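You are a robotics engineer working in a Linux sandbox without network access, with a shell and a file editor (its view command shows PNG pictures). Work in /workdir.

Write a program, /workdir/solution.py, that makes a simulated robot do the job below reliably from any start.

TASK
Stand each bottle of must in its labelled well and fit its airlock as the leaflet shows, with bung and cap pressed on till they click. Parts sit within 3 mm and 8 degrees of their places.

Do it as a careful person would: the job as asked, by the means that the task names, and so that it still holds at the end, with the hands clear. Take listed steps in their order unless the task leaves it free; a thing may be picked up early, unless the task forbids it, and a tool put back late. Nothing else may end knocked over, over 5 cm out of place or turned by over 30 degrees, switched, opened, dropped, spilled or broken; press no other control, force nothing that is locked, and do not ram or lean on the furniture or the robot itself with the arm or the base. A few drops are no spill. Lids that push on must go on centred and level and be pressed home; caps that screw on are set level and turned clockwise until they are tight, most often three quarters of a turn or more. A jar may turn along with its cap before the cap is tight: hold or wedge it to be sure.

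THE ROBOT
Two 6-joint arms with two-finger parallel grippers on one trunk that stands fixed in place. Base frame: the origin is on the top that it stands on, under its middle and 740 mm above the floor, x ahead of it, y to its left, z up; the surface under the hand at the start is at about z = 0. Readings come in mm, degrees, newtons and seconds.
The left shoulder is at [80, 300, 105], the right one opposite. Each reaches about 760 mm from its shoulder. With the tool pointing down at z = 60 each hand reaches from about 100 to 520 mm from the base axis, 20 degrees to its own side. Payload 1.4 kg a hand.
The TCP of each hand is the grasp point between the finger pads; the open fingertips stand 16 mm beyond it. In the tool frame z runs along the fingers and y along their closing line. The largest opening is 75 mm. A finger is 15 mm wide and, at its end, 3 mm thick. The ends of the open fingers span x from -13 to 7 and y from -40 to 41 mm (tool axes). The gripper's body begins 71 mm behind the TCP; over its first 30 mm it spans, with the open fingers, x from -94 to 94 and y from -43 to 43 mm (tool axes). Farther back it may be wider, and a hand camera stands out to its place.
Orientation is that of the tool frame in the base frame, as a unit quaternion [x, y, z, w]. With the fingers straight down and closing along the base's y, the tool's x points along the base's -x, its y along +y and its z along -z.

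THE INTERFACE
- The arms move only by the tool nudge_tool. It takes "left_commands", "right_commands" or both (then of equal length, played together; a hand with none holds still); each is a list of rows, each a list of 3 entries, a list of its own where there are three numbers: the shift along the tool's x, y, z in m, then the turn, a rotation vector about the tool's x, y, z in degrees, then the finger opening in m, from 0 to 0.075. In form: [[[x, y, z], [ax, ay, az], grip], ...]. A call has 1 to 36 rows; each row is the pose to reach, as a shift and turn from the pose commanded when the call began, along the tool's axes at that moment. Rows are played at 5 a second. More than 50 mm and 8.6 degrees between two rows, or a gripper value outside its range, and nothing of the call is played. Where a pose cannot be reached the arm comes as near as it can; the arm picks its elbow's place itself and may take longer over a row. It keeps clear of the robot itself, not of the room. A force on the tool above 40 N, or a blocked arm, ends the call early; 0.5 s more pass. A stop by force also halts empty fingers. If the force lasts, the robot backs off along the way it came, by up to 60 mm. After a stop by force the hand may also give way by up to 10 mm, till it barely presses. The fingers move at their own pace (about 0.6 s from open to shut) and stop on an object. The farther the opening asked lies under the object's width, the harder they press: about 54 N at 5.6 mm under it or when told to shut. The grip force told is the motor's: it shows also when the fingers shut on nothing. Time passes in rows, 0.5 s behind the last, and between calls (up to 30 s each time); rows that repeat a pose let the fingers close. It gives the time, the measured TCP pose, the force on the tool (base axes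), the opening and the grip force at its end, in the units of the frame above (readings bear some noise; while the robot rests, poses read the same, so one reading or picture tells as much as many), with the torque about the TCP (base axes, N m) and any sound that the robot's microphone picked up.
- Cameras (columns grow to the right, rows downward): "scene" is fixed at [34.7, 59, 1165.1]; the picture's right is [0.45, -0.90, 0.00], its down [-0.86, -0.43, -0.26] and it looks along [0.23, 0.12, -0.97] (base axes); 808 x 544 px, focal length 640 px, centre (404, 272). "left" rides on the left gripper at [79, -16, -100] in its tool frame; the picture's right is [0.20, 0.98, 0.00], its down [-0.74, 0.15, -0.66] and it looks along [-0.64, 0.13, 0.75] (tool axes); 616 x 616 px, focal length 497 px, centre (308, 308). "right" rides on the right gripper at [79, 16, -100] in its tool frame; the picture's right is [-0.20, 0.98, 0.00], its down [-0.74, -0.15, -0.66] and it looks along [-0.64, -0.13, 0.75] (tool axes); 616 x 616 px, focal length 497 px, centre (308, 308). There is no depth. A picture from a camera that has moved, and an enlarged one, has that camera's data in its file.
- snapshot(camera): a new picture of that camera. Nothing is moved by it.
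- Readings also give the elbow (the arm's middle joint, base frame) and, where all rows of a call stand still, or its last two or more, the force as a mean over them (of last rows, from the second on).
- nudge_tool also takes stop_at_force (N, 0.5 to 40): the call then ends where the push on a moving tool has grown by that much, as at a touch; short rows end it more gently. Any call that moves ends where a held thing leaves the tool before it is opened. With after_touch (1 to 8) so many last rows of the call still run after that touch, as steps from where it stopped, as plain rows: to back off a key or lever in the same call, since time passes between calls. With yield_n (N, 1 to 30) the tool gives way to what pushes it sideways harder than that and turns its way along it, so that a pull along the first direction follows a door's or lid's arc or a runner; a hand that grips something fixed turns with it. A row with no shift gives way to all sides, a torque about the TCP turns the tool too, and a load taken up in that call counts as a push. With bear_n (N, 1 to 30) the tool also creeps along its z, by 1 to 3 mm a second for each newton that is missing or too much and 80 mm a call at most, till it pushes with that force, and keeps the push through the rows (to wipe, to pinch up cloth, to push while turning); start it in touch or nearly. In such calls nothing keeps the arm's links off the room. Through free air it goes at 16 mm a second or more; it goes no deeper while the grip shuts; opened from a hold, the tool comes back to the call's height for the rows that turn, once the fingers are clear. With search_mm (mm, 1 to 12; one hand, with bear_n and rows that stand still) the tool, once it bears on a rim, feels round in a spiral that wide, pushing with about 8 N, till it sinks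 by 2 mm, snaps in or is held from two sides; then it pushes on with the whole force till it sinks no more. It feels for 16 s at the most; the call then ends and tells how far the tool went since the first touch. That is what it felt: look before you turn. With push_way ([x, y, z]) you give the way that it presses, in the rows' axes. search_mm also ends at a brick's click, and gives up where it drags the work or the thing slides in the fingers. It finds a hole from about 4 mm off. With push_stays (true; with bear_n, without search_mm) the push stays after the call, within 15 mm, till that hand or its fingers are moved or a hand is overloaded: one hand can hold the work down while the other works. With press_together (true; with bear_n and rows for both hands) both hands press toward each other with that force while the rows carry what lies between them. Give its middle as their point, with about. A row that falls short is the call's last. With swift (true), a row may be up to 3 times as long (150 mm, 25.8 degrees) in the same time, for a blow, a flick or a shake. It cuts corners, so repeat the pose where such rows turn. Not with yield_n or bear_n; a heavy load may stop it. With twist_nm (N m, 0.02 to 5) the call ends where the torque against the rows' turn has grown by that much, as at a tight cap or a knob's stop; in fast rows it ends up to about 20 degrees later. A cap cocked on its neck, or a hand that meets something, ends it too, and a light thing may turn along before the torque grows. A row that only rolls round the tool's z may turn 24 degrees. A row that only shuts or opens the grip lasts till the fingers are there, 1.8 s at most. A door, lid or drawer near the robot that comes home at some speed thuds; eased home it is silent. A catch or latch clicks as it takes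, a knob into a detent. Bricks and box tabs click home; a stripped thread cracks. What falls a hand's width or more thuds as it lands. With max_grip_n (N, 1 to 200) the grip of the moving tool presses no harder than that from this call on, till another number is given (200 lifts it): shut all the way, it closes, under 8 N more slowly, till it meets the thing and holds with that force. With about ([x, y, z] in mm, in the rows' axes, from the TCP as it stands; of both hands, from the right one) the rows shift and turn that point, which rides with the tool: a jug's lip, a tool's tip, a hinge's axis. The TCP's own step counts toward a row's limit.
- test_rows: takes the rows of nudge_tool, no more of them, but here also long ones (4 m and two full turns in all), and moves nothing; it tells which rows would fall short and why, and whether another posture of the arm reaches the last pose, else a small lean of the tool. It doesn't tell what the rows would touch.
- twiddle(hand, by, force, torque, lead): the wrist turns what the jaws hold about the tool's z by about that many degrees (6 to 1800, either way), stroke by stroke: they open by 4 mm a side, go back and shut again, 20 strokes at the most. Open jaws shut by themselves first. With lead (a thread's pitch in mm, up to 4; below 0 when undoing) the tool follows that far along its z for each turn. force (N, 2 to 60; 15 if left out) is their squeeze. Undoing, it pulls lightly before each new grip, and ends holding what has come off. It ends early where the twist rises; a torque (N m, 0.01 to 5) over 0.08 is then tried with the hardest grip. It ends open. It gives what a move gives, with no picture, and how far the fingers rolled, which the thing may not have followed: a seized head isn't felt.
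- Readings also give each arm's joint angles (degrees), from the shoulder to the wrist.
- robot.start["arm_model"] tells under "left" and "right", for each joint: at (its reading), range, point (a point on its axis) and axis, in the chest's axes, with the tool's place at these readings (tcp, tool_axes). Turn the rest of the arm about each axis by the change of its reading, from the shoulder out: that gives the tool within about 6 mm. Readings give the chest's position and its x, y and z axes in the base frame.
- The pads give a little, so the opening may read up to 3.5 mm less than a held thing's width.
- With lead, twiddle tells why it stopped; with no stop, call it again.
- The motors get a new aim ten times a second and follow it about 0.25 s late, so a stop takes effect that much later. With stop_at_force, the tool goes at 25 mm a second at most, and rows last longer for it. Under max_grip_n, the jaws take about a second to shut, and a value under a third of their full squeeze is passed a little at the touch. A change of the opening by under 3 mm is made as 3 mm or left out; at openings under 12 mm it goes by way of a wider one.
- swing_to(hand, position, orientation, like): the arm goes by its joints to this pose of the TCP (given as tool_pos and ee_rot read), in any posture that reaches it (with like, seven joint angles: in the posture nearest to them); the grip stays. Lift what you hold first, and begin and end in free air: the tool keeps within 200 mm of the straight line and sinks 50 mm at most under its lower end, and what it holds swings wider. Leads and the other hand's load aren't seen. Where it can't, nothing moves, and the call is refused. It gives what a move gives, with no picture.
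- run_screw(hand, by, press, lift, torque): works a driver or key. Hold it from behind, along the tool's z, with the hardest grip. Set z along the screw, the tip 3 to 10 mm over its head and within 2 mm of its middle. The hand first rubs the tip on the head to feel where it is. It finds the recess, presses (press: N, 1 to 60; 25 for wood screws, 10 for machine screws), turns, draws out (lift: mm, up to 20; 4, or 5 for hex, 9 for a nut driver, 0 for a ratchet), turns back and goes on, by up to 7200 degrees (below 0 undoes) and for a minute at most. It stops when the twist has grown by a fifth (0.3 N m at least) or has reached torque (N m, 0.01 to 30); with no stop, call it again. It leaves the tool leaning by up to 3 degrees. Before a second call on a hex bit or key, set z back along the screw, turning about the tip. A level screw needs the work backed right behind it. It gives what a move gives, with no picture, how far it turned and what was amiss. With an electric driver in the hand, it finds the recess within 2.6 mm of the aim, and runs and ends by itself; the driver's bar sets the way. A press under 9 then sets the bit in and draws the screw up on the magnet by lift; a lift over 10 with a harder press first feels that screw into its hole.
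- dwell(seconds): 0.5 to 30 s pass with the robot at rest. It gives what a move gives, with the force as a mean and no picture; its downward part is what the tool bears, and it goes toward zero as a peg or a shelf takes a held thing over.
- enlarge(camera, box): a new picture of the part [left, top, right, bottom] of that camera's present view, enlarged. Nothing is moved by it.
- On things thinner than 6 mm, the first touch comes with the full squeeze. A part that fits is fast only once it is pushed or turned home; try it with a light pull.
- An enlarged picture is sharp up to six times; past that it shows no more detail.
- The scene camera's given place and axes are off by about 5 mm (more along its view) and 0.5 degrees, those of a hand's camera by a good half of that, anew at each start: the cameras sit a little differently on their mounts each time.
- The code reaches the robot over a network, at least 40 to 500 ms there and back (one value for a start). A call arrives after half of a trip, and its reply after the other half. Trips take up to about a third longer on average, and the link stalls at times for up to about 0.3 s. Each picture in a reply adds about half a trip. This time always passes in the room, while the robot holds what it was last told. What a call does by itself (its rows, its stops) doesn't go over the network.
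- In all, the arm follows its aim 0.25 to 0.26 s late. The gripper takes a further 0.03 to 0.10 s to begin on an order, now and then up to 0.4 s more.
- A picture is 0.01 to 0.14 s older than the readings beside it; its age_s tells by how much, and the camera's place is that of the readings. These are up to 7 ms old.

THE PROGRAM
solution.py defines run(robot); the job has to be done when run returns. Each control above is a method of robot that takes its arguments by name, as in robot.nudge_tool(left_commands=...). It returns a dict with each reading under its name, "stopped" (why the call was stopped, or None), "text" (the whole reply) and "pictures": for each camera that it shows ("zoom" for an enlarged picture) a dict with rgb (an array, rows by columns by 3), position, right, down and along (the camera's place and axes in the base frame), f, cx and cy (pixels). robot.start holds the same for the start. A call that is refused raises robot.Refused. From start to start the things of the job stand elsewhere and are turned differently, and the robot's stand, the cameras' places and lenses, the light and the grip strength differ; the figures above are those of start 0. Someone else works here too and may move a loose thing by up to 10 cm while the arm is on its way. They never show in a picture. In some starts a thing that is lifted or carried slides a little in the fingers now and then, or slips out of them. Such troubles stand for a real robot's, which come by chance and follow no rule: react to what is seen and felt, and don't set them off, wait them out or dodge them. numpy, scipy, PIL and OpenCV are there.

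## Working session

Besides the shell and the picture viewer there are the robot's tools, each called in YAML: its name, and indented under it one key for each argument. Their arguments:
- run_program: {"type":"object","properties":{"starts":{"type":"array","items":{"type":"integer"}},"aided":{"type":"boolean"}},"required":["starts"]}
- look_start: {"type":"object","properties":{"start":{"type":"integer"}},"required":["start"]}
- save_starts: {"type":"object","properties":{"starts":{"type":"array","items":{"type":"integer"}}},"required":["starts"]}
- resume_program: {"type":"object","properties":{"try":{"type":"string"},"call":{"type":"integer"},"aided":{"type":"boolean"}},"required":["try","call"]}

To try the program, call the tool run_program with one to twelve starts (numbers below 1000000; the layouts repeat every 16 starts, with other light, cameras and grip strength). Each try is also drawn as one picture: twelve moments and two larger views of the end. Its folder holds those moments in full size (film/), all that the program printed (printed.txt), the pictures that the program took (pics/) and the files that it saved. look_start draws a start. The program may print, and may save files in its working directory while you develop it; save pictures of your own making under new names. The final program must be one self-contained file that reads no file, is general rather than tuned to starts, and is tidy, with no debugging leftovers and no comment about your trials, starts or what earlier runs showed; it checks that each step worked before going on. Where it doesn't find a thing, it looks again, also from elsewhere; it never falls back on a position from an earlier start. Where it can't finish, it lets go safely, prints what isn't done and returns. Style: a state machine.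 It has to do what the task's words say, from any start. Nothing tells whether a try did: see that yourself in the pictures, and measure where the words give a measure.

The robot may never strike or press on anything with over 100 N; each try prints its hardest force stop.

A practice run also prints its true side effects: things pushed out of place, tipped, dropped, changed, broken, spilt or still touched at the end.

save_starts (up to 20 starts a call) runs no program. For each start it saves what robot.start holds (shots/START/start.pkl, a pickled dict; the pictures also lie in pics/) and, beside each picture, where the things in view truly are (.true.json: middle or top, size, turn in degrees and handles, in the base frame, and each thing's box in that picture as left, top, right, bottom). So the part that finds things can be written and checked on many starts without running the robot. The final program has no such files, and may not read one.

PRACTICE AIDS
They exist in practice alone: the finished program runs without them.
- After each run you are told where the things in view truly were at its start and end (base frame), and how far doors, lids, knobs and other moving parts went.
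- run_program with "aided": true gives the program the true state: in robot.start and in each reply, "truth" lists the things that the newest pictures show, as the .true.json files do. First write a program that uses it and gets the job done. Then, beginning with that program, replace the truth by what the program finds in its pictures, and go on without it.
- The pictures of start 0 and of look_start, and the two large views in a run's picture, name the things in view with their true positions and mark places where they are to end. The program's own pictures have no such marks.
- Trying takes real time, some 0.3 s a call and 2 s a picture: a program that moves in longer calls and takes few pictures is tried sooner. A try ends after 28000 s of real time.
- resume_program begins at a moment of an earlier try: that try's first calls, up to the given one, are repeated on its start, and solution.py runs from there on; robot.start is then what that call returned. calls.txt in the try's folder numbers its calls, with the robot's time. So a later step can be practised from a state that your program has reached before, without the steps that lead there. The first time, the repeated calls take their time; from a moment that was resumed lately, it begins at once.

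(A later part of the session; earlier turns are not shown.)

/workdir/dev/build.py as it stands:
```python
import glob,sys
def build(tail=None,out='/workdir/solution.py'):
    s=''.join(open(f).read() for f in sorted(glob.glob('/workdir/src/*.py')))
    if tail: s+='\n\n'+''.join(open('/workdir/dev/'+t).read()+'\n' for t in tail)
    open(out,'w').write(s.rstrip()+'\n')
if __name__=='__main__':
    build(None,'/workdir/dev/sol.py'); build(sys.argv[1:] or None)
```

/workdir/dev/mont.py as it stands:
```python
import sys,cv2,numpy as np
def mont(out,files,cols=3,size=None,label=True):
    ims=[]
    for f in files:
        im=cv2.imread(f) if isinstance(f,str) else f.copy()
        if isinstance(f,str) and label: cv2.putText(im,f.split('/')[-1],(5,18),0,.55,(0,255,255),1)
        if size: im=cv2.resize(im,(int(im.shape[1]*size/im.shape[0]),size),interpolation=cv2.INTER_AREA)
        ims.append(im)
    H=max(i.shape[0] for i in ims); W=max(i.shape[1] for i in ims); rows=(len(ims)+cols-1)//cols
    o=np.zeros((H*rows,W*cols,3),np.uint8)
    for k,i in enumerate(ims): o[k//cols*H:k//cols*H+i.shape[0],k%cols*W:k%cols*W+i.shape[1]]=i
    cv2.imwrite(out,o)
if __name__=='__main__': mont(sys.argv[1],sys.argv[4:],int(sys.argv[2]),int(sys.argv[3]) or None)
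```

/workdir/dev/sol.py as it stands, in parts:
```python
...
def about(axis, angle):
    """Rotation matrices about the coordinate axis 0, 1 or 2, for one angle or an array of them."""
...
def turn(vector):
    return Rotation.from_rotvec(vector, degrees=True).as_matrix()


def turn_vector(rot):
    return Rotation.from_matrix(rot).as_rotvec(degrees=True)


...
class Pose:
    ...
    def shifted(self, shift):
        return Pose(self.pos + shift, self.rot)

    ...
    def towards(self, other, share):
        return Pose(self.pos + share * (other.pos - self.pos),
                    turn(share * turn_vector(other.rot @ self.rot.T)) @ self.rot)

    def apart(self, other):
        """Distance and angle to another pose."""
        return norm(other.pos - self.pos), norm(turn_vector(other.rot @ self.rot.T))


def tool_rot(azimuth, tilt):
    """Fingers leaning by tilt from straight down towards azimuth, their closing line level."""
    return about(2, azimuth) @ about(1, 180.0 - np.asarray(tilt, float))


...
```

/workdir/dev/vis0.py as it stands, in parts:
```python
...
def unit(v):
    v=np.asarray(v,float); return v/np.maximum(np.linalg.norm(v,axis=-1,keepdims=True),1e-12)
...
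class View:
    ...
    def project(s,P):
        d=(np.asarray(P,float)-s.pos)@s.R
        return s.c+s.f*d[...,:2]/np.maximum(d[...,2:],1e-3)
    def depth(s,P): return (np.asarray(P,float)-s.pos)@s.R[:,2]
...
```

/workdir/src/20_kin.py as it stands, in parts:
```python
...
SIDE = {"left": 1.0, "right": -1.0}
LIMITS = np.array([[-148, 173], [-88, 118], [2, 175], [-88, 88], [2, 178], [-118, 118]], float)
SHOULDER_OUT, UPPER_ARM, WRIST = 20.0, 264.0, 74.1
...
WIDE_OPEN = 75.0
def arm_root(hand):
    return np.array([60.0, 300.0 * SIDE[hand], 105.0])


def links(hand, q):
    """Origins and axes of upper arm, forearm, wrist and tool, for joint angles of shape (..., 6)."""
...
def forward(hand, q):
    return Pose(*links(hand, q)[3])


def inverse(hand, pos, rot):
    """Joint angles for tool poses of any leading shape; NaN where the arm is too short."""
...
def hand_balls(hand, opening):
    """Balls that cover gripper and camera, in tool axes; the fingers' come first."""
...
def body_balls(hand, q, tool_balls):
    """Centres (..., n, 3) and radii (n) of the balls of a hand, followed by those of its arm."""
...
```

```bash
cd /workdir; cat > src/30_arm.py <<'EOF'
# ---------------------------------------------------------------------------------------------
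# Moving the arms
# ---------------------------------------------------------------------------------------------

class Setback(Exception):
    """A step did not work out; the job looks again and takes it up anew."""


class Link:
    """The robot's controls, with the latest readings kept."""

    def __init__(self, robot):
        self.robot = robot
        self.readings = robot.start

    def call(self, control, **arguments):
        reply = getattr(self.robot, control)(**arguments)
        if "left_tool_pos" in reply:
            self.readings = reply
        return reply

    def picture(self, camera, box=None):
        if box is None:
            return self.call("snapshot", camera=camera)["pictures"][camera]
        return self.call("enlarge", camera=camera, box=[int(b) for b in box])["pictures"]["zoom"]


class Arm:
    """One arm. Its joints stop short of their aim by friction and hang off it under load; both are
    learnt from the readings and added to the commands."""

    FRICTION = np.array([0.4, 0.8, 0.65, 0.9, 0.55, 0.7])
    SCATTER = np.array([0.15, 0.2, 0.3, 0.12, 0.08, 0.1])
    ROWS = 36

    def __init__(self, link, hand):
        self.link, self.hand = link, hand
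        self.aim = self.pose
        self.grip = WIDE_OPEN
        self.sag = np.zeros(6)
        self.friction = self.FRICTION.copy()
        self.doubt = np.tile(np.diag([0.5, 0.04]), (6, 1, 1))

    def reading(self, name):
        return self.link.readings[f"{self.hand}_{name}"]

    @property
    def pose(self):
        return Pose(np.array(self.reading("tool_pos")), Rotation.from_quat(self.reading("ee_rot")).as_matrix())

    @property
    def joints(self):
        coarse = np.delete(self.reading("joint angles"), 2)
        fine = self.solve(self.pose)
        return fine if np.all(abs(fine - coarse) < 0.4) else coarse

    @property
    def opening(self):
        return self.reading("opening")

    @property
    def force(self):
        return np.array(self.link.readings.get(f"{self.hand}_mean force", self.reading("contact_force")))

    def solve(self, pose):
        return inverse(self.hand, pose.pos, pose.rot)

    def rows(self, start, poses):
        steps = [start.inverse() @ pose for pose in poses]
        return {f"{self.hand}_commands":
                [[(step.pos / 1000).tolist(), turn_vector(step.rot).tolist(), self.grip / 1000] for step in steps]}

    def play(self, poses, **options):
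        """Commands the poses in turn. Returns the last reply; raises if the arm is stopped."""
        path, last = [], self.aim
        for pose in poses:
            distance, angle = last.apart(pose)
            count = int(max(distance / 45, angle / 8)) + 1
            path += [last.towards(pose, (k + 1) / count) for k in range(count)]
            last = pose
        for first in range(0, len(path), self.ROWS):
            chunk = path[first:first + self.ROWS]
            reply = self.link.call("nudge_tool", **self.rows(self.aim, chunk), **options)
            self.aim = chunk[-1]
            if reply["stopped"] or "out of reach" in reply["text"]:
                self.aim = self.pose
                raise Setback(f"the {self.hand} arm was stopped: {reply['stopped'] or 'out of reach'}")
        return reply

    def hold(self, rows=3, **options):
        return self.play([self.aim] * rows, **options)

    def set_grip(self, opening, **options):
        self.grip = float(np.clip(opening, 0.0, WIDE_OPEN))
        return self.hold(2, **options)

    def load_changed(self):
        self.doubt[1:4, 0, 0] += 1.0

    def follow(self, path, settle=3, **options):
        """Takes the joints through the rows of path, each pushed past its friction."""
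        path = np.asarray(path)
        start = self.joints
        steps = np.diff(np.vstack([start, path]), axis=0)
        ways = np.zeros_like(steps)
        for k, step in enumerate(steps):
            ways[k] = np.where(abs(step) > 0.02, np.sign(step), ways[k - 1] if k else 0.0)
        ways *= abs(path - start).max(0) > 0.06
        aims = list(path + ways * self.friction)
        aims += [aims[-1]] * settle + [path[-1]]
        reply = self.play([forward(self.hand, np.clip(q - self.sag, *LIMITS.T)) for q in aims], **options)
        self.learn(ways[-1], self.joints - path[-1], abs(steps).sum(0).max())
        return reply

    def learn(self, ways, miss, travel):
        """A Kalman step on each moved joint's sag and friction."""
        self.doubt += np.diag([0.002 + min(0.02 * travel, 0.5) ** 2, 0.001])
        for j in np.flatnonzero(ways):
            sense = np.array([1.0, -ways[j]])
            gain = self.doubt[j] @ sense / (sense @ self.doubt[j] @ sense + self.SCATTER[j] ** 2)
            change = gain * np.clip(miss[j], -4.0, 4.0)
            self.sag[j] = np.clip(self.sag[j] + change[0], -8.0, 8.0)
            self.friction[j] = np.clip(self.friction[j] + change[1], 0.1, 2.5)
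            self.doubt[j] -= np.outer(gain, sense @ self.doubt[j])

    def line(self, goal, step=12.0):
        """Joint rows for a straight move of the tool that eases in and out."""
        here = self.pose
        distance, angle = here.apart(goal)
        count = int(1.3 * max(distance / step, 4 * angle / step)) + 1
        shares = 0.5 - 0.5 * np.cos(np.pi * np.arange(1, count + 1) / count)
        path = np.array([self.solve(here.towards(goal, share)) for share in shares])
        if np.isnan(path).any() or (abs(np.clip(path, *LIMITS.T) - path) > 1.0).any():
            raise Setback(f"the {self.hand} arm cannot reach along that line")
        return path

    def glide(self, goal, step=12.0, **options):
        return self.follow(self.line(goal, step), **options)

    def swing(self, q):
        """Goes to the joint angles q in short swings; also makes the commanded pose known again."""
        start = self.joints
        count = int(abs(q - start).max() / 30) + 1
        for k in range(count):
            way = start + (q - start) * (k + 1) / count
            pose = forward(self.hand, way)
            reply = self.link.call("swing_to", hand=self.hand, position=pose.pos.tolist(),
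                                   orientation=Rotation.from_matrix(pose.rot).as_quat().tolist(),
                                   like=np.insert(way, 2, 0.0).tolist())
            self.aim = pose
            if reply["stopped"]:
                self.aim = self.pose
                raise Setback(f"the {self.hand} arm was stopped: {reply['stopped']}")
        self.sag[:] = 0.0
        self.load_changed()


EOF
cat > dev/devlog.py <<'EOF'
# ---- development logging ----
import sys, pickle, builtins, time as _time
sys.path.insert(0,'/workdir/dev')
np.set_printoptions(precision=2,suppress=True,linewidth=170)
_LOG=[]; _out=open('dev.txt','w'); _N=[0]
def say(*a): builtins.print('[%d]'%_N[0],*a,file=_out,flush=True)
_call=Link.call
def _logged(self,control,**k):
    _N[0]+=1
    try: r=_call(self,control,**k)
    except Exception as e: say('EXC',control,repr(e)); raise
    d=dict(r)
    if 'pictures' in d: d['pictures']={c:{**p,'rgb':cv2.imencode('.png',p['rgb'])[1] if KEEP_PICS else None} for c,p in d['pictures'].items()}
    _LOG.append((_N[0],control,k,d))
    if 'left_tool_pos' in r:
        extra=[l for l in r['text'].split('\n') if not l.startswith(('left_','right_','chest','time_s','left joints','right joints','head pan'))]
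        if extra or r['stopped']: say('   text:',r['stopped'],extra)
    return r
KEEP_PICS=True
Link.call=_logged
def save_log(robot):
    pickle.dump((robot.start,_LOG),open('log.pkl','wb'))
def truth(link,name=None):
    for n,c,k,r in _LOG[::-1]:
        if 'truth' in r: return [t for t in r['truth'] if name is None or name in t['name']]
    return [t for t in link.robot.start.get('truth',[]) if name is None or name in t['name']]
EOF
cat > dev/e_survey.py <<'EOF'
import vis0
def park_choices(hand,v):
    Q=np.array([[a,b,c,d,90,0] for a in(-25,0,25) for b in(-70,-50,-30,-10) for c in (30,60,90,120,150) for d in(-60,-20,20,60)],float)
    C,R=body_balls(hand,Q,hand_balls(hand,75)[::3])
    y=C[...,1]*SIDE[hand]
    ok=((C[...,0]-R>-300)&(C[...,0]+R<330)&(y+R<430)&(y-R>130)).all(1)&(C[:,:15,2]-R[:15]>280).all(1)
    Q,C=Q[ok],C[ok]
    G=np.array([[x,y,20] for x in range(60,680,30) for y in range(-750,850,30)],float); uv=v.project(G); G=G[(uv>0).all(1)&(uv<[v.w,v.h]).all(1)]
    D=unit(G-v.pos); rel=C-v.pos; t=rel@D.T
    hid=(((rel**2).sum(-1)[...,None]-t**2<(R[:,None]+15)**2)&(t>0)).any(1)
    return Q,hid
def run(robot):
    L=Link(robot); A={h:Arm(L,h) for h in SIDE}; sc=robot.start['pictures']['scene']; v=vis0.View(sc)
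    for h,a in A.items():
        P=a.pose; ax=links(h,a.joints)[2][1][:,1]
        a.play([P.shifted([0,0,20]),Pose(P.pos+[0,0,150],turn(-45*ax)@P.rot)])
    for g in (75,40,0):
        for h,a in A.items(): a.set_grip(g); L.picture(h)
    for a in A.values(): a.set_grip(75)
    a=A['left']; a.swing(a.joints); rng=np.random.default_rng(0); P0=Pose(np.array([380,250,260.]),tool_rot(-10,40))
    for k in range(14):
        G=P0.shifted(rng.normal(size=3)*(15 if k<5 else 3)); a.glide(G); say('glide',a.pose.pos-G.pos,a.joints-a.solve(G),a.sag,a.friction)
    seen={}
    for k in range(2):
        for h,a in A.items():
            Q,hid=park_choices(h,v)
            cost=(hid&seen.get(h,True)).sum(1)+.1*hid.sum(1); b=cost.argmin(); seen[h]=hid[b]
            try: a.swing(Q[b]); say(h,Q[b],a.joints,cost[b])
            except robot.Refused as e: say('refused',e,a.joints)
        a.hold()
        L.picture('scene')
        if k==0:
            for x in (0,368):
                for y in (0,248): L.picture('scene',[x,y,x+440,y+296])
    c=np.array(truth(L,'bottle holder')[0]['centre']); uv=v.project(c); w=170*v.f/v.depth(c)
    L.picture('scene',np.clip([*(uv-w),*(uv+w)],0,[808,544]*2))
    save_log(robot)
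EOF
python3 dev/build.py devlog.py e_survey.py
```

```text
(no output)
```

run_program:
  starts: [0,5]
  aided: true

```text
start 0: the program ran to its end; ended at 60 s after 48 calls; force stops 0; side effects: none; picture: runs/007_start0/film.png
truly, at the start (base frame, mm): bottle holder middle [294.0, 241.0, 19.0], turned 76.0 degrees; plum must bottle middle [368.0, -8.0, 71.0], turned -62.0 degrees; airlock cup middle [169.0, -84.0, 32.0], turned 111.0 degrees; airlock bell middle [215.0, 55.0, 17.0], turned 24.0 degrees; grape must bottle middle [486.0, 436.0, 71.0], turned 124.0 degrees; airlock cup middle [323.0, -251.0, 32.0], turned 118.0 degrees; airlock bell middle [392.0, -212.0, 17.0], turned 153.0 degrees; quince must bottle middle [308.0, 494.0, 71.0], turned -150.0 degrees; airlock cup middle [540.0, -229.0, 17.0], turned -141.0 degrees; airlock bell middle [524.0, -177.0, 17.0], turned 77.0 degrees; rubber bung middle [470.0, 218.0, 14.0], turned 75.0 degrees; airlock cap middle [261.0, -76.0, 12.0], turned -95.0 degrees; rubber bung middle [155.0, 445.0, 14.0], turned 136.0 degrees; airlock cap middle [599.0, -41.0, 12.0], turned -127.0 degrees; rubber bung middle [408.0, 464.0, 14.0], turned -148.0 degrees; airlock holder middle [451.0, -237.0, 15.0], turned -92.0 degrees
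truly, at the end (base frame, mm): bottle holder middle [294.0, 241.0, 19.0], turned 76.0 degrees; plum must bottle middle [368.0, -8.0, 71.0], turned -62.0 degrees; airlock cup middle [169.0, -84.0, 32.0], turned 111.0 degrees; airlock bell middle [215.0, 55.0, 17.0], turned 24.0 degrees; grape must bottle middle [486.0, 436.0, 71.0], turned 124.0 degrees; airlock cup middle [323.0, -251.0, 32.0], turned 118.0 degrees; airlock bell middle [392.0, -212.0, 17.0], turned 153.0 degrees; quince must bottle middle [308.0, 494.0, 71.0], turned -150.0 degrees; airlock cup middle [540.0, -229.0, 17.0], turned -141.0 degrees; airlock bell middle [524.0, -177.0, 17.0], turned 77.0 degrees; rubber bung middle [470.0, 218.0, 14.0], turned 75.0 degrees; airlock cap middle [261.0, -76.0, 12.0], turned -95.0 degrees; rubber bung middle [155.0, 445.0, 14.0], turned 136.0 degrees; airlock cap middle [599.0, -41.0, 12.0], turned -127.0 degrees; rubber bung middle [408.0, 464.0, 14.0], turned -148.0 degrees; airlock cap middle [263.0, -421.0, 12.0], turned 29.0 degrees

start 5: the program crashed; ended at 53 s after 40 calls; force stops 0; side effects: none; picture: runs/007_start5/film.png
truly, at the start (base frame, mm): bottle holder middle [256.0, -52.0, 19.0], turned -20.0 degrees; plum must bottle middle [207.0, 289.0, 71.0], turned 127.0 degrees; airlock cup middle [236.0, -277.0, 32.0], turned 98.0 degrees; airlock bell middle [276.0, -183.0, 17.0], turned -92.0 degrees; grape must bottle middle [443.0, 400.0, 71.0], turned -159.0 degrees; airlock cup middle [208.0, -399.0, 32.0], turned -6.0 degrees; airlock bell middle [544.0, -444.0, 17.0], turned -109.0 degrees; quince must bottle middle [197.0, 110.0, 71.0], turned 112.0 degrees; airlock cup middle [150.0, -275.0,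 32.0], turned 118.0 degrees; airlock bell middle [318.0, -234.0, 17.0], turned -7.0 degrees; rubber bung middle [403.0, 198.0, 14.0], turned 34.0 degrees; airlock cap middle [286.0, -535.0, 12.0], turned -93.0 degrees; rubber bung middle [317.0, 132.0, 14.0], turned -2.0 degrees; airlock cap middle [305.0, -453.0, 12.0], turned 156.0 degrees; airlock cap middle [351.0, -357.0, 12.0], turned 36.0 degrees; airlock holder middle [440.0, -320.0, 15.0], turned -90.0 degrees
truly, at the end (base frame, mm): bottle holder middle [256.0, -52.0, 19.0], turned -20.0 degrees; plum must bottle middle [207.0, 289.0, 71.0], turned 127.0 degrees; airlock cup middle [236.0, -277.0, 32.0], turned 98.0 degrees; airlock bell middle [276.0, -183.0, 17.0], turned -92.0 degrees; grape must bottle middle [443.0, 400.0, 71.0], turned -159.0 degrees; airlock cup middle [208.0, -399.0, 32.0], turned -6.0 degrees; airlock bell middle [544.0, -444.0, 17.0], turned -109.0 degrees; quince must bottle middle [197.0, 110.0, 71.0], turned 112.0 degrees; airlock cup middle [150.0, -275.0, 32.0], turned 118.0 degrees; airlock bell middle [318.0, -234.0, 17.0], turned -7.0 degrees; rubber bung middle [403.0, 198.0, 14.0], turned 34.0 degrees; airlock cap middle [286.0, -535.0, 12.0], turned -93.0 degrees; airlock cap middle [305.0, -453.0, 12.0], turned 156.0 degrees; airlock cap middle [351.0, -357.0, 12.0], turned 36.0 degrees
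Traceback (most recent call last):
  File "solution.py", line 439, in run
    a.hold()
    ~~~~~~^^
  File "solution.py", line 314, in hold
    return self.play([self.aim] * rows, **options)
           ~~~~~~~~~^^^^^^^^^^^^^^^^^^^^^^^^^^^^^^
  File "solution.py", line 310, in play
    raise Setback(f"the {self.hand} arm was stopped: {reply['stopped'] or 'out of reach'}")
<run_path>.Setback: the right arm was stopped: stopped in row 3 (right hand): the arm was blocked; the commanded pose is now the measured one
```

```bash
cd /workdir; cat runs/007_start*/dev.txt
```

```text
[18] glide [-0.49  0.58 -3.11] [-0.14 -0.02  0.58 -0.13 -0.1   0.01] [-0.13 -0.02  0.53 -0.12 -0.09  0.01] [0.41 0.8  0.66 0.9  0.56 0.7 ]
[19] glide [0.53 0.04 1.98] [-0.03  0.16 -0.56  0.25  0.01  0.08] [-0.14  0.06  0.26 -0.   -0.09  0.05] [0.41 0.86 0.8  1.01 0.56 0.67]
[20] glide [ 0.54 -0.81  1.06] [ 0.21 -0.06 -0.06 -0.17  0.18  0.01] [-0.03  0.04  0.24 -0.08  0.01  0.05] [0.49 0.86 0.81 0.98 0.64 0.67]
[21] glide [ 0.48 -0.15  0.88] [-0.07 -0.1   0.01 -0.21 -0.15 -0.04] [-0.07 -0.    0.24 -0.2  -0.09  0.03] [0.51 0.85 0.8  1.02 0.67 0.68]
[22] glide [-0.52 -0.62  0.99] [ 0.17 -0.12 -0.09  0.08  0.06  0.01] [ 0.03 -0.06  0.21 -0.15 -0.05  0.04] [0.53 0.84 0.81 1.03 0.68 0.68]
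[23] glide [-1.   -0.17 -2.35] [ 0.11  0.01  0.35  0.09  0.09 -0.05] [ 0.11 -0.06  0.37 -0.09  0.03  0.  ] [0.54 0.84 0.87 1.02 0.68 0.68]
[24] glide [ 0.47  0.47 -1.21] [-0.06  0.28 -0.09  0.14  0.11  0.14] [ 0.08  0.04  0.34 -0.09  0.09  0.07] [0.54 0.81 0.86 1.02 0.69 0.68]
[25] glide [-0.8  -0.2  -0.35] [-0.01 -0.23  0.31 -0.12 -0.1   0.13] [ 0.08 -0.03  0.41 -0.09  0.04  0.13] [0.54 0.83 0.88 1.02 0.72 0.64]
[26] glide [ 0.39 -0.08  0.53] [-0.02  0.34 -0.53  0.41 -0.09 -0.12] [0.07 0.08 0.28 0.11 0.01 0.09] [0.54 0.9  0.97 1.12 0.7  0.62]
[27] glide [0.97 0.37 1.44] [-0.12  0.18 -0.43  0.1  -0.05  0.01] [ 0.04  0.13  0.2   0.14 -0.01  0.09] [0.56 0.93 1.02 1.09 0.72 0.62]
[28] glide [0.53 0.83 0.98] [-0.21 -0.11 -0.01 -0.18 -0.11 -0.07] [ 0.04  0.1   0.19  0.09 -0.01  0.07] [0.56 0.91 1.02 1.05 0.72 0.6 ]
[29] glide [ 0.28 -0.24 -0.07] [ 0.19 -0.07  0.14 -0.2   0.32  0.06] [0.09 0.09 0.22 0.02 0.13 0.09] [0.59 0.93 1.03 1.1  0.8  0.61]
[30] glide [0.36 0.39 1.15] [-0.09 -0.11 -0.04 -0.14  0.01  0.13] [ 0.07  0.07  0.22 -0.01  0.13  0.13] [0.61 0.91 1.03 1.12 0.8  0.58]
[31] glide [-0.28  0.78  0.06] [-0.05  0.12 -0.22  0.31  0.07 -0.33] [0.06 0.09 0.18 0.07 0.16 0.02] [0.62 0.89 1.01 1.08 0.78 0.64]
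[34] EXC swing_to Refused('it found no way there; nothing moved')
[34] refused it found no way there; nothing moved [-11.2 -50.2  87.7  10.1  91.4  -1.7]
[37] EXC swing_to Refused('it found no way there; nothing moved')
[37] refused it found no way there; nothing moved [  0.3 -50.6  88.    9.   89.6   0.2]
[44] EXC swing_to Refused('it found no way there; nothing moved')
[44] refused it found no way there; nothing moved [-12.5 -50.1  88.    8.8  90.9  -1.3]
[45] EXC swing_to Refused('it found no way there; nothing moved')
[45] refused it found no way there; nothing moved [ -0.4 -50.3  88.4   7.4  89.7   0.2]
[18] glide [-0.19 -0.22 -2.81] [-0.14 -0.01  0.56 -0.23 -0.43 -0.24] [-0.13 -0.01  0.51 -0.22  0.   -0.22] [0.41 0.8  0.66 0.91 0.55 0.68]
[19] glide [ 0.13 -1.26  2.38] [ 0.22  0.15 -0.64  0.32  0.18  0.63] [-0.02  0.06  0.2  -0.06  0.17  0.1 ] [0.4  0.85 0.82 1.04 0.54 0.41]
[20] glide [ 1.24 -0.61  1.66] [ 0.02  0.37 -0.7   0.29 -0.08  0.16] [-0.01  0.21 -0.04  0.09  0.12  0.19] [0.41 0.79 0.91 1.09 0.5  0.44]
[21] glide [-0.72 -0.85  0.28] [ 0.03 -0.03 -0.08  0.16 -0.3  -0.11] [ 0.01  0.2  -0.07  0.18 -0.07  0.12] [0.4  0.78 0.92 1.06 0.57 0.46]
[22] glide [-0.82 -0.02  0.79] [ 0.03 -0.26  0.07  0.02 -0.03 -0.1 ] [ 0.03  0.07 -0.04  0.19 -0.09  0.05] [0.41 0.76 0.91 1.06 0.57 0.44]
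[23] glide [-0.6   0.83 -2.35] [-0.09 -0.4   0.92 -0.56  0.11  0.1 ] [-0.03 -0.16  0.39 -0.21 -0.    0.13] [0.4  0.81 1.06 1.12 0.57 0.45]
[24] glide [ 0.37  0.57 -1.21] [-0.08  0.16  0.06  0.01  0.02 -0.1 ] [-0.07 -0.11  0.4  -0.2   0.01  0.08] [0.4  0.8  1.06 1.12 0.57 0.44]
[25] glide [-0.3  -0.2   0.25] [ 0.02 -0.05 -0.    0.03 -0.13 -0.31] [-0.06 -0.12  0.4  -0.19 -0.05 -0.06] [0.39 0.8  1.06 1.12 0.62 0.54]
[26] glide [ 0.09 -0.78  0.33] [ 0.21  0.5  -0.72  0.66  0.16  0.02] [-0.    0.04  0.22  0.08  0.01 -0.06] [0.42 0.91 1.18 1.31 0.65 0.54]
[27] glide [-0.63  0.17 -0.46] [-0.03 -0.11  0.17  0.01 -0.01  0.08] [-0.01  0.01  0.25  0.08  0.   -0.03] [0.43 0.89 1.16 1.31 0.66 0.52]
[28] glide [ 0.63 -0.77  0.88] [ 0.14  0.06 -0.18 -0.07  0.03 -0.02] [ 0.02  0.03  0.22  0.06  0.02 -0.03] [0.45 0.9  1.18 1.29 0.66 0.52]
[29] glide [ 0.38 -0.14 -0.17] [-0.08  0.13 -0.1   0.03 -0.19 -0.02] [ 0.    0.06  0.2   0.07 -0.05 -0.04] [0.44 0.88 1.16 1.28 0.63 0.51]
[30] glide [-0.94  1.29 -0.45] [-0.35 -0.08  0.07  0.22 -0.29 -0.01] [-0.09  0.04  0.21  0.13 -0.16 -0.04] [0.51 0.87 1.16 1.25 0.71 0.51]
[31] glide [ 0.02  0.48 -0.04] [-0.06 -0.04  0.05 -0.03 -0.03 -0.3 ] [-0.11  0.03  0.22  0.13 -0.17 -0.15] [0.52 0.87 1.16 1.25 0.72 0.56]
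[36] left [  0. -50. 150. -60.  90.   0.] [  0.32 -49.37 148.75 -55.58  89.82   0.47] 172.7
[39] EXC swing_to Refused('it found no way there; nothing moved')
[39] refused it found no way there; nothing moved [  0.1 -49.9  87.4   9.9  90.3  -0.5]
[40]    text: stopped in row 3 (right hand): the arm was blocked; the commanded pose is now the measured one ['stops so far: 1', 'stopped in row 3 (right hand): the arm was blocked; the commanded pose is now the measured one']
```

```bash
cd /workdir; python3 - <<'EOF'
s=open('dev/e_survey.py').read()
s=s.replace("for a in(-25,0,25) for b in(-70,-50,-30,-10) for c in (30,60,90,120,150) for d in(-60,-20,20,60)","for a in(-50,-25,0,25,50) for b in(-60,-45,-30,-15,0) for c in (35,60,85,110,135,160) for d in(-70,-40,-10,20,50)")
s=s.replace("ok=((C[...,0]-R>-300)&(C[...,0]+R<330)&(y+R<430)&(y-R>130)).all(1)&(C[:,:15,2]-R[:15]>280).all(1)",
"""F=links(hand,Q); r6=((F[2][0]+WRIST*F[2][1][...,2]-arm_root(hand))*about(2,-SIDE[hand]*Q[:,0])[...,0]).sum(1)
    ok=((C[...,0]-R>-300)&(C[...,0]+R<480)&(y+R<415)&(y-R>90)).all(1)&(C[:,:17,2]-R[:17]>250).all(1)&(r6>70)&(Q[:,1:4].sum(1)>15)""")
s=s.replace("range(14)","range(0)").replace("a.swing(a.joints); ","")
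s=s.replace("try: a.swing(Q[b]); say","try: a.follow(np.linspace(a.joints,Q[b],int(abs(a.joints-Q[b]).max()/5)+2)[1:]); say").replace("except robot.Refused","except (Setback,robot.Refused)").replace("        a.hold()\n","")
open('dev/e_survey.py','w').write(s)
EOF
python3 dev/build.py devlog.py e_survey.py
```

```text
(no output)
```

run_program:
  starts: [16,19,20,21,23,24,25,30]
  aided: true

```text
start 16: the program crashed; ended at 22 s after 16 calls; force stops 0; side effects: none; picture: runs/008_start16/film.png
truly, at the start (base frame, mm): bottle holder middle [294.0, 241.0, 19.0], turned 76.0 degrees; plum must bottle middle [368.0, -8.0, 71.0], turned -62.0 degrees; airlock cup middle [169.0, -84.0, 32.0], turned 111.0 degrees; airlock bell middle [215.0, 55.0, 17.0], turned 24.0 degrees; grape must bottle middle [486.0, 436.0, 71.0], turned 124.0 degrees; airlock cup middle [323.0, -251.0, 32.0], turned 118.0 degrees; airlock bell middle [392.0, -212.0, 17.0], turned 153.0 degrees; quince must bottle middle [308.0, 494.0, 71.0], turned -150.0 degrees; airlock cup middle [540.0, -229.0, 17.0], turned -141.0 degrees; airlock bell middle [524.0, -177.0, 17.0], turned 77.0 degrees; rubber bung middle [470.0, 218.0, 14.0], turned 75.0 degrees; airlock cap middle [261.0, -76.0, 12.0], turned -95.0 degrees; rubber bung middle [155.0, 445.0, 14.0], turned 136.0 degrees; airlock cap middle [599.0, -41.0, 12.0], turned -127.0 degrees; rubber bung middle [408.0, 464.0, 14.0], turned -148.0 degrees; airlock cap middle [263.0, -421.0, 12.0], turned 29.0 degrees
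truly, at the end (base frame, mm): bottle holder middle [294.0, 241.0, 19.0], turned 76.0 degrees; airlock cup middle [169.0, -84.0, 32.0], turned 111.0 degrees; airlock bell middle [215.0, 55.0, 17.0], turned 24.0 degrees; grape must bottle middle [486.0, 436.0, 71.0], turned 124.0 degrees; airlock cup middle [323.0, -251.0, 32.0], turned 118.0 degrees; airlock bell middle [392.0, -212.0, 17.0], turned 153.0 degrees; quince must bottle middle [308.0, 494.0, 71.0], turned -150.0 degrees; airlock cup middle [540.0, -229.0, 17.0], turned -141.0 degrees; airlock bell middle [524.0, -177.0, 17.0], turned 77.0 degrees; rubber bung middle [470.0, 218.0, 14.0], turned 75.0 degrees; rubber bung middle [155.0, 445.0, 14.0], turned 136.0 degrees; rubber bung middle [408.0, 464.0, 14.0], turned -148.0 degrees; airlock cap middle [263.0, -421.0, 12.0], turned 29.0 degrees; airlock holder middle [451.0, -237.0, 15.0], turned -92.0 degrees; leaflet middle [669.0, 233.0, 133.0], turned -94.0 degrees
Traceback (most recent call last):
  File "solution.py", line 437, in run
    cost=(hid&seen.get(h,True)).sum(1)+.1*hid.sum(1); b=cost.argmin(); seen[h]=hid[b]
                                                        ~~~~~~~~~~~^^
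ValueError: attempt to get argmin of an empty sequence

start 19: the program crashed; ended at 15 s after 16 calls; force stops 0; side effects: none; picture: runs/008_start19/film.png
truly, at the start (base frame, mm): bottle holder middle [210.0, -116.0, 19.0], turned -176.0 degrees; plum must bottle middle [419.0, 28.0, 71.0], turned 172.0 degrees; airlock bell middle [294.0, -285.0, 17.0], turned -17.0 degrees; grape must bottle middle [108.0, 68.0, 71.0], turned -48.0 degrees; airlock cup middle [397.0, -226.0, 32.0], turned 5.0 degrees; airlock bell middle [489.0, -302.0, 17.0], turned 69.0 degrees; quince must bottle middle [439.0, -107.0, 71.0], turned 8.0 degrees; airlock cup middle [135.0, -582.0, 32.0], turned 118.0 degrees; airlock bell middle [334.0, -413.0, 17.0], turned 142.0 degrees; rubber bung middle [163.0, -264.0, 14.0], turned -72.0 degrees; airlock cap middle [336.0, -225.0, 12.0], turned -70.0 degrees; rubber bung middle [518.0, 245.0, 14.0], turned -54.0 degrees; airlock cap middle [323.0, -714.0, 12.0], turned 101.0 degrees; rubber bung middle [445.0, 163.0, 14.0], turned 65.0 degrees; airlock cap middle [311.0, -352.0, 12.0], turned 93.0 degrees; airlock holder middle [440.0, -520.0, 15.0], turned -90.0 degrees
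truly, at the end (base frame, mm): bottle holder middle [210.0, -116.0, 19.0], turned -176.0 degrees; plum must bottle middle [419.0, 28.0, 71.0], turned 172.0 degrees; airlock cup middle [307.0, -572.0, 32.0], turned -57.0 degrees; airlock bell middle [294.0, -285.0, 17.0], turned -17.0 degrees; grape must bottle middle [108.0, 68.0, 71.0], turned -48.0 degrees; airlock cup middle [397.0, -226.0, 32.0], turned 5.0 degrees; airlock bell middle [489.0, -302.0, 17.0], turned 69.0 degrees; quince must bottle middle [439.0, -107.0, 71.0], turned 8.0 degrees; airlock bell middle [334.0, -413.0, 17.0], turned 142.0 degrees; rubber bung middle [163.0, -264.0, 14.0], turned -72.0 degrees; airlock cap middle [336.0, -225.0, 12.0], turned -70.0 degrees; airlock cap middle [323.0, -714.0, 12.0], turned 101.0 degrees; rubber bung middle [445.0, 163.0, 14.0], turned 65.0 degrees; airlock cap middle [311.0, -352.0, 12.0], turned 93.0 degrees; airlock holder middle [440.0, -520.0, 15.0], turned -90.0 degrees; leaflet middle [676.0, -124.0, 133.0], turned -100.0 degrees
Traceback (most recent call last):
  File "solution.py", line 437, in run
    cost=(hid&seen.get(h,True)).sum(1)+.1*hid.sum(1); b=cost.argmin(); seen[h]=hid[b]
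                                                        ~~~~~~~~~~~^^
ValueError: attempt to get argmin of an empty sequence

start 20: the program crashed; ended at 19 s after 16 calls; force stops 0; side effects: none; picture: runs/008_start20/film.png
truly, at the start (base frame, mm): bottle holder middle [297.0, -27.0, 19.0], turned -107.0 degrees; plum must bottle middle [232.0, 211.0, 71.0], turned 97.0 degrees; airlock cup middle [478.0, -113.0, 32.0], turned 59.0 degrees; airlock bell middle [152.0, -125.0, 17.0], turned -94.0 degrees; grape must bottle middle [323.0, 241.0, 71.0], turned 79.0 degrees; airlock cup middle [466.0, -218.0, 32.0], turned 42.0 degrees; airlock bell middle [358.0, -307.0, 17.0], turned 6.0 degrees; quince must bottle middle [438.0, 397.0, 71.0], turned 154.0 degrees; airlock cup middle [173.0, -527.0, 32.0], turned 143.0 degrees; rubber bung middle [474.0, 60.0, 14.0], turned -102.0 degrees; rubber bung middle [286.0, 425.0, 14.0], turned 39.0 degrees; airlock cap middle [271.0, -375.0, 12.0], turned 176.0 degrees; rubber bung middle [528.0, 205.0, 14.0], turned -176.0 degrees; airlock holder middle [440.0, -370.0, 15.0], turned -90.0 degrees; leaflet middle [712.0, -3.0, 133.0], turned -88.0 degrees
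truly, at the end (base frame, mm): bottle holder middle [297.0, -27.0, 19.0], turned -107.0 degrees; plum must bottle middle [232.0, 211.0, 71.0], turned 97.0 degrees; airlock cup middle [478.0, -113.0, 32.0], turned 59.0 degrees; airlock bell middle [152.0, -125.0, 17.0], turned -94.0 degrees; grape must bottle middle [323.0, 241.0, 71.0], turned 79.0 degrees; airlock cup middle [466.0, -218.0, 32.0], turned 42.0 degrees; airlock bell middle [358.0, -307.0, 17.0], turned 6.0 degrees; quince must bottle middle [438.0, 397.0, 71.0], turned 154.0 degrees; airlock bell middle [193.0, -404.0, 17.0], turned 116.0 degrees; rubber bung middle [474.0, 60.0, 14.0], turned -102.0 degrees; airlock cap middle [330.0, -514.0, 12.0], turned -140.0 degrees; rubber bung middle [286.0, 425.0, 14.0], turned 39.0 degrees; airlock cap middle [271.0, -375.0, 12.0], turned 176.0 degrees; rubber bung middle [528.0, 205.0, 14.0], turned -176.0 degrees; airlock cap middle [407.0, -527.0, 12.0], turned 30.0 degrees; airlock holder middle [440.0, -370.0, 15.0], turned -90.0 degrees
Traceback (most recent call last):
  File "solution.py", line 437, in run
    cost=(hid&seen.get(h,True)).sum(1)+.1*hid.sum(1); b=cost.argmin(); seen[h]=hid[b]
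                                                        ~~~~~~~~~~~^^
ValueError: attempt to get argmin of an empty sequence

start 21: the program crashed; ended at 17 s after 16 calls; force stops 0; side effects: none; picture: runs/008_start21/film.png
truly, at the start (base frame, mm): bottle holder middle [256.0, -52.0, 19.0], turned -20.0 degrees; plum must bottle middle [207.0, 289.0, 71.0], turned 127.0 degrees; airlock cup middle [236.0, -277.0, 32.0], turned 98.0 degrees; airlock bell middle [276.0, -183.0, 17.0], turned -92.0 degrees; grape must bottle middle [443.0, 400.0, 71.0], turned -159.0 degrees; airlock bell middle [544.0, -444.0, 17.0], turned -109.0 degrees; quince must bottle middle [197.0, 110.0, 71.0], turned 112.0 degrees; airlock cup middle [150.0, -275.0, 32.0], turned 118.0 degrees; airlock bell middle [318.0, -234.0, 17.0], turned -7.0 degrees; rubber bung middle [403.0, 198.0, 14.0], turned 34.0 degrees; airlock cap middle [286.0, -535.0, 12.0], turned -93.0 degrees; rubber bung middle [317.0, 132.0, 14.0], turned -2.0 degrees; airlock cap middle [305.0, -453.0, 12.0], turned 156.0 degrees; rubber bung middle [400.0, 125.0, 14.0], turned -81.0 degrees; airlock cap middle [351.0, -357.0, 12.0], turned 36.0 degrees; airlock holder middle [440.0, -320.0, 15.0], turned -90.0 degrees
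truly, at the end (base frame, mm): bottle holder middle [256.0, -52.0, 19.0], turned -20.0 degrees; plum must bottle middle [207.0, 289.0, 71.0], turned 127.0 degrees; airlock cup middle [236.0, -277.0, 32.0], turned 98.0 degrees; airlock bell middle [276.0, -183.0, 17.0], turned -92.0 degrees; grape must bottle middle [443.0, 400.0, 71.0], turned -159.0 degrees; airlock bell middle [544.0, -444.0, 17.0], turned -109.0 degrees; quince must bottle middle [197.0, 110.0, 71.0], turned 112.0 degrees; airlock cup middle [150.0, -275.0, 32.0], turned 118.0 degrees; airlock bell middle [318.0, -234.0, 17.0], turned -7.0 degrees; rubber bung middle [403.0, 198.0, 14.0], turned 34.0 degrees; airlock cap middle [286.0, -535.0, 12.0], turned -93.0 degrees; rubber bung middle [317.0, 132.0, 14.0], turned -2.0 degrees; airlock cap middle [305.0, -453.0, 12.0], turned 156.0 degrees; rubber bung middle [400.0, 125.0, 14.0], turned -81.0 degrees; airlock cap middle [351.0, -357.0, 12.0], turned 36.0 degrees; airlock holder middle [440.0, -320.0, 15.0], turned -90.0 degrees
Traceback (most recent call last):
  File "solution.py", line 437, in run
    cost=(hid&seen.get(h,True)).sum(1)+.1*hid.sum(1); b=cost.argmin(); seen[h]=hid[b]
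                                                        ~~~~~~~~~~~^^
ValueError: attempt to get argmin of an empty sequence

start 23: the program crashed; ended at 17 s after 16 calls; force stops 0; side effects: none; picture: runs/008_start23/film.png
truly, at the start (base frame, mm): bottle holder middle [374.0, 202.0, 19.0], turned -8.0 degrees; plum must bottle middle [230.0, 425.0, 71.0], turned 131.0 degrees; airlock cup middle [582.0, -117.0, 32.0], turned 20.0 degrees; airlock bell middle [571.0, 197.0, 17.0], turned 90.0 degrees; grape must bottle middle [137.0, 636.0, 71.0], turned 23.0 degrees; airlock cup middle [354.0, -31.0, 17.0], turned 80.0 degrees; airlock bell middle [265.0, -29.0, 17.0], turned 154.0 degrees; quince must bottle middle [510.0, 339.0, 71.0], turned -100.0 degrees; airlock cup middle [222.0, 54.0, 32.0], turned -100.0 degrees; airlock bell middle [509.0, -122.0, 17.0], turned 50.0 degrees; rubber bung middle [388.0, 313.0, 14.0], turned 131.0 degrees; airlock cap middle [525.0, 23.0, 12.0], turned -98.0 degrees; airlock cap middle [111.0, -123.0, 12.0], turned -124.0 degrees; rubber bung middle [202.0, 544.0, 14.0], turned 96.0 degrees; airlock cap middle [249.0, -204.0, 12.0], turned -85.0 degrees; airlock holder middle [440.0, -120.0, 15.0], turned -90.0 degrees
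truly, at the end (base frame, mm): bottle holder middle [374.0, 202.0, 19.0], turned -8.0 degrees; plum must bottle middle [230.0, 425.0, 71.0], turned 131.0 degrees; airlock cup middle [582.0, -117.0, 32.0], turned 20.0 degrees; airlock bell middle [571.0, 197.0, 17.0], turned 90.0 degrees; grape must bottle middle [137.0, 636.0, 71.0], turned 23.0 degrees; airlock cup middle [354.0, -31.0, 17.0], turned 80.0 degrees; airlock bell middle [265.0, -29.0, 17.0], turned 154.0 degrees; quince must bottle middle [510.0, 339.0, 71.0], turned -100.0 degrees; airlock cup middle [222.0, 54.0, 32.0], turned -100.0 degrees; airlock bell middle [509.0, -122.0, 17.0], turned 50.0 degrees; airlock cap middle [525.0, 23.0, 12.0], turned -98.0 degrees; airlock cap middle [111.0, -123.0, 12.0], turned -124.0 degrees; rubber bung middle [202.0, 544.0, 14.0], turned 96.0 degrees; airlock cap middle [249.0, -204.0, 12.0], turned -85.0 degrees; airlock holder middle [440.0, -120.0, 15.0], turned -90.0 degrees; leaflet middle [708.0, 190.0, 133.0], turned -89.0 degrees
Traceback (most recent call last):
  File "solution.py", line 437, in run
    cost=(hid&seen.get(h,True)).sum(1)+.1*hid.sum(1); b=cost.argmin(); seen[h]=hid[b]
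                                                        ~~~~~~~~~~~^^
ValueError: attempt to get argmin of an empty sequence

start 24: the program crashed; ended at 15 s after 16 calls; force stops 0; side effects: none; picture: runs/008_start24/film.png
truly, at the start (base frame, mm): bottle holder middle [168.0, 0.0, 19.0], turned 85.0 degrees; plum must bottle middle [377.0, 227.0, 71.0], turned -60.0 degrees; airlock cup middle [559.0, -285.0, 32.0], turned 109.0 degrees; airlock bell middle [382.0, -178.0, 17.0], turned 42.0 degrees; grape must bottle middle [443.0, 29.0, 71.0], turned -133.0 degrees; airlock cup middle [501.0, -53.0, 32.0], turned 96.0 degrees; airlock bell middle [271.0, -116.0, 17.0], turned 46.0 degrees; quince must bottle middle [313.0, 60.0, 71.0], turned 154.0 degrees; airlock cup middle [503.0, -267.0, 17.0], turned 142.0 degrees; airlock bell middle [529.0, -468.0, 17.0], turned -164.0 degrees; rubber bung middle [66.0, 77.0, 14.0], turned -54.0 degrees; airlock cap middle [358.0, -509.0, 12.0], turned -51.0 degrees; rubber bung middle [369.0, 145.0, 14.0], turned -62.0 degrees; airlock cap middle [243.0, -245.0, 12.0], turned -67.0 degrees; rubber bung middle [161.0, 226.0, 14.0], turned 173.0 degrees; airlock cap middle [245.0, -497.0, 12.0], turned 53.0 degrees
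truly, at the end (base frame, mm): bottle holder middle [168.0, 0.0, 19.0], turned 85.0 degrees; plum must bottle middle [377.0, 227.0, 71.0], turned -60.0 degrees; airlock cup middle [559.0, -285.0, 32.0], turned 109.0 degrees; airlock bell middle [382.0, -178.0, 17.0], turned 42.0 degrees; grape must bottle middle [443.0, 29.0, 71.0], turned -133.0 degrees; airlock cup middle [501.0, -53.0, 32.0], turned 96.0 degrees; airlock bell middle [271.0, -116.0, 17.0], turned 46.0 degrees; quince must bottle middle [313.0, 60.0, 71.0], turned 154.0 degrees; airlock cup middle [503.0, -267.0, 17.0], turned 142.0 degrees; airlock bell middle [529.0, -468.0, 17.0], turned -164.0 degrees; rubber bung middle [66.0, 77.0, 14.0], turned -54.0 degrees; airlock cap middle [358.0, -509.0, 12.0], turned -51.0 degrees; rubber bung middle [369.0, 145.0, 14.0], turned -62.0 degrees; airlock cap middle [243.0, -245.0, 12.0], turned -67.0 degrees; rubber bung middle [161.0, 226.0, 14.0], turned 173.0 degrees; airlock cap middle [245.0, -497.0, 12.0], turned 53.0 degrees
Traceback (most recent call last):
  File "solution.py", line 437, in run
    cost=(hid&seen.get(h,True)).sum(1)+.1*hid.sum(1); b=cost.argmin(); seen[h]=hid[b]
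                                                        ~~~~~~~~~~~^^
ValueError: attempt to get argmin of an empty sequence

start 25: the program crashed; ended at 16 s after 16 calls; force stops 0; side effects: none; picture: runs/008_start25/film.png
truly, at the start (base frame, mm): bottle holder middle [301.0, 77.0, 19.0], turned 72.0 degrees; plum must bottle middle [428.0, 436.0, 71.0], turned 16.0 degrees; airlock cup middle [386.0, -152.0, 32.0], turned 125.0 degrees; airlock bell middle [434.0, -14.0, 17.0], turned 76.0 degrees; grape must bottle middle [179.0, 319.0, 71.0], turned 89.0 degrees; airlock cup middle [626.0, -254.0, 32.0], turned -172.0 degrees; airlock bell middle [347.0, -218.0, 17.0], turned 135.0 degrees; quince must bottle middle [456.0, 63.0, 71.0], turned 168.0 degrees; airlock cup middle [449.0, -104.0, 32.0], turned -152.0 degrees; airlock bell middle [371.0, -469.0, 17.0], turned 121.0 degrees; rubber bung middle [138.0, -8.0, 14.0], turned 8.0 degrees; airlock cap middle [187.0, -298.0, 12.0], turned -16.0 degrees; rubber bung middle [275.0, 404.0, 14.0], turned -89.0 degrees; airlock cap middle [256.0, -215.0, 12.0], turned -24.0 degrees; rubber bung middle [372.0, 303.0, 14.0], turned 138.0 degrees; airlock cap middle [256.0, -302.0, 12.0], turned -122.0 degrees
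truly, at the end (base frame, mm): bottle holder middle [301.0, 77.0, 19.0], turned 72.0 degrees; plum must bottle middle [428.0, 436.0, 71.0], turned 16.0 degrees; airlock cup middle [386.0, -152.0, 32.0], turned 125.0 degrees; airlock bell middle [434.0, -14.0, 17.0], turned 76.0 degrees; grape must bottle middle [179.0, 319.0, 71.0], turned 89.0 degrees; airlock cup middle [626.0, -254.0, 32.0], turned -172.0 degrees; airlock bell middle [347.0, -218.0, 17.0], turned 135.0 degrees; quince must bottle middle [456.0, 63.0, 71.0], turned 168.0 degrees; airlock cup middle [449.0, -104.0, 32.0], turned -152.0 degrees; airlock bell middle [371.0, -469.0, 17.0], turned 121.0 degrees; rubber bung middle [138.0, -8.0, 14.0], turned 8.0 degrees; airlock cap middle [187.0, -298.0, 12.0], turned -16.0 degrees; rubber bung middle [275.0, 404.0, 14.0], turned -89.0 degrees; airlock cap middle [256.0, -215.0, 12.0], turned -24.0 degrees; rubber bung middle [372.0, 303.0, 14.0], turned 138.0 degrees; airlock cap middle [256.0, -302.0, 12.0], turned -122.0 degrees
Traceback (most recent call last):
  File "solution.py", line 437, in run
    cost=(hid&seen.get(h,True)).sum(1)+.1*hid.sum(1); b=cost.argmin(); seen[h]=hid[b]
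                                                        ~~~~~~~~~~~^^
ValueError: attempt to get argmin of an empty sequence

start 30: the program crashed; ended at 15 s after 16 calls; force stops 0; side effects: none; picture: runs/008_start30/film.png
truly, at the start (base frame, mm): bottle holder middle [310.0, -200.0, 19.0], turned -90.0 degrees; plum must bottle middle [154.0, -209.0, 71.0], turned 58.0 degrees; airlock cup middle [580.0, -492.0, 32.0], turned -35.0 degrees; airlock bell middle [300.0, -671.0, 17.0], turned -154.0 degrees; grape must bottle middle [133.0, 93.0, 71.0], turned 130.0 degrees; airlock cup middle [467.0, -184.0, 32.0], turned -5.0 degrees; airlock bell middle [352.0, -523.0, 17.0], turned -125.0 degrees; quince must bottle middle [436.0, -1.0, 71.0], turned -64.0 degrees; airlock cup middle [472.0, -662.0, 32.0], turned 128.0 degrees; airlock bell middle [433.0, -315.0, 17.0], turned 56.0 degrees; rubber bung middle [122.0, 1.0, 14.0], turned 84.0 degrees; airlock cap middle [404.0, -95.0, 12.0], turned -175.0 degrees; rubber bung middle [580.0, 106.0, 14.0], turned -27.0 degrees; airlock cap middle [291.0, -509.0, 12.0], turned 54.0 degrees; rubber bung middle [206.0, -25.0, 14.0], turned -85.0 degrees; airlock cap middle [333.0, -420.0, 12.0], turned 64.0 degrees
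truly, at the end (base frame, mm): bottle holder middle [310.0, -200.0, 19.0], turned -90.0 degrees; plum must bottle middle [154.0, -209.0, 71.0], turned 58.0 degrees; airlock cup middle [580.0, -492.0, 32.0], turned -35.0 degrees; airlock bell middle [300.0, -671.0, 17.0], turned -154.0 degrees; grape must bottle middle [133.0, 93.0, 71.0], turned 130.0 degrees; airlock cup middle [467.0, -184.0, 32.0], turned -5.0 degrees; airlock bell middle [352.0, -523.0, 17.0], turned -125.0 degrees; quince must bottle middle [436.0, -1.0, 71.0], turned -64.0 degrees; airlock cup middle [472.0, -662.0, 32.0], turned 128.0 degrees; airlock bell middle [433.0, -315.0, 17.0], turned 56.0 degrees; rubber bung middle [122.0, 1.0, 14.0], turned 84.0 degrees; airlock cap middle [404.0, -95.0, 12.0], turned -175.0 degrees; rubber bung middle [580.0, 106.0, 14.0], turned -27.0 degrees; airlock cap middle [291.0, -509.0, 12.0], turned 54.0 degrees; rubber bung middle [206.0, -25.0, 14.0], turned -85.0 degrees; airlock cap middle [333.0, -420.0, 12.0], turned 64.0 degrees
Traceback (most recent call last):
  File "solution.py", line 437, in run
    cost=(hid&seen.get(h,True)).sum(1)+.1*hid.sum(1); b=cost.argmin(); seen[h]=hid[b]
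                                                        ~~~~~~~~~~~^^
ValueError: attempt to get argmin of an empty sequence
```

```bash
cd /workdir; cat runs/008_start*/dev.txt | cut -c1-120; python3 dev/mont.py v/a.png 4 300 $(for d in runs/008_start*; do ls $d/pics/*zoom.png | tail -1; done)
```

```text
ls: cannot access 'runs/008_start16/pics/*zoom.png': No such file or directory
ls: cannot access 'runs/008_start19/pics/*zoom.png': No such file or directory
ls: cannot access 'runs/008_start20/pics/*zoom.png': No such file or directory
ls: cannot access 'runs/008_start21/pics/*zoom.png': No such file or directory
ls: cannot access 'runs/008_start23/pics/*zoom.png': No such file or directory
ls: cannot access 'runs/008_start24/pics/*zoom.png': No such file or directory
ls: cannot access 'runs/008_start25/pics/*zoom.png': No such file or directory
ls: cannot access 'runs/008_start30/pics/*zoom.png': No such file or directory
Traceback (most recent call last):
  File "/workdir/dev/mont.py", line 13, in <module>
    if __name__=='__main__': mont(sys.argv[1],sys.argv[4:],int(sys.argv[2]),int(sys.argv[3]) or None)
                             ~~~~^^^^^^^^^^^^^^^^^^^^^^^^^^^^^^^^^^^^^^^^^^^^^^^^^^^^^^^^^^^^^^^^^^^^
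  File "/workdir/dev/mont.py", line 9, in mont
    H=max(i.shape[0] for i in ims); W=max(i.shape[1] for i in ims); rows=(len(ims)+cols-1)//cols
ValueError: max() iterable argument is empty
```

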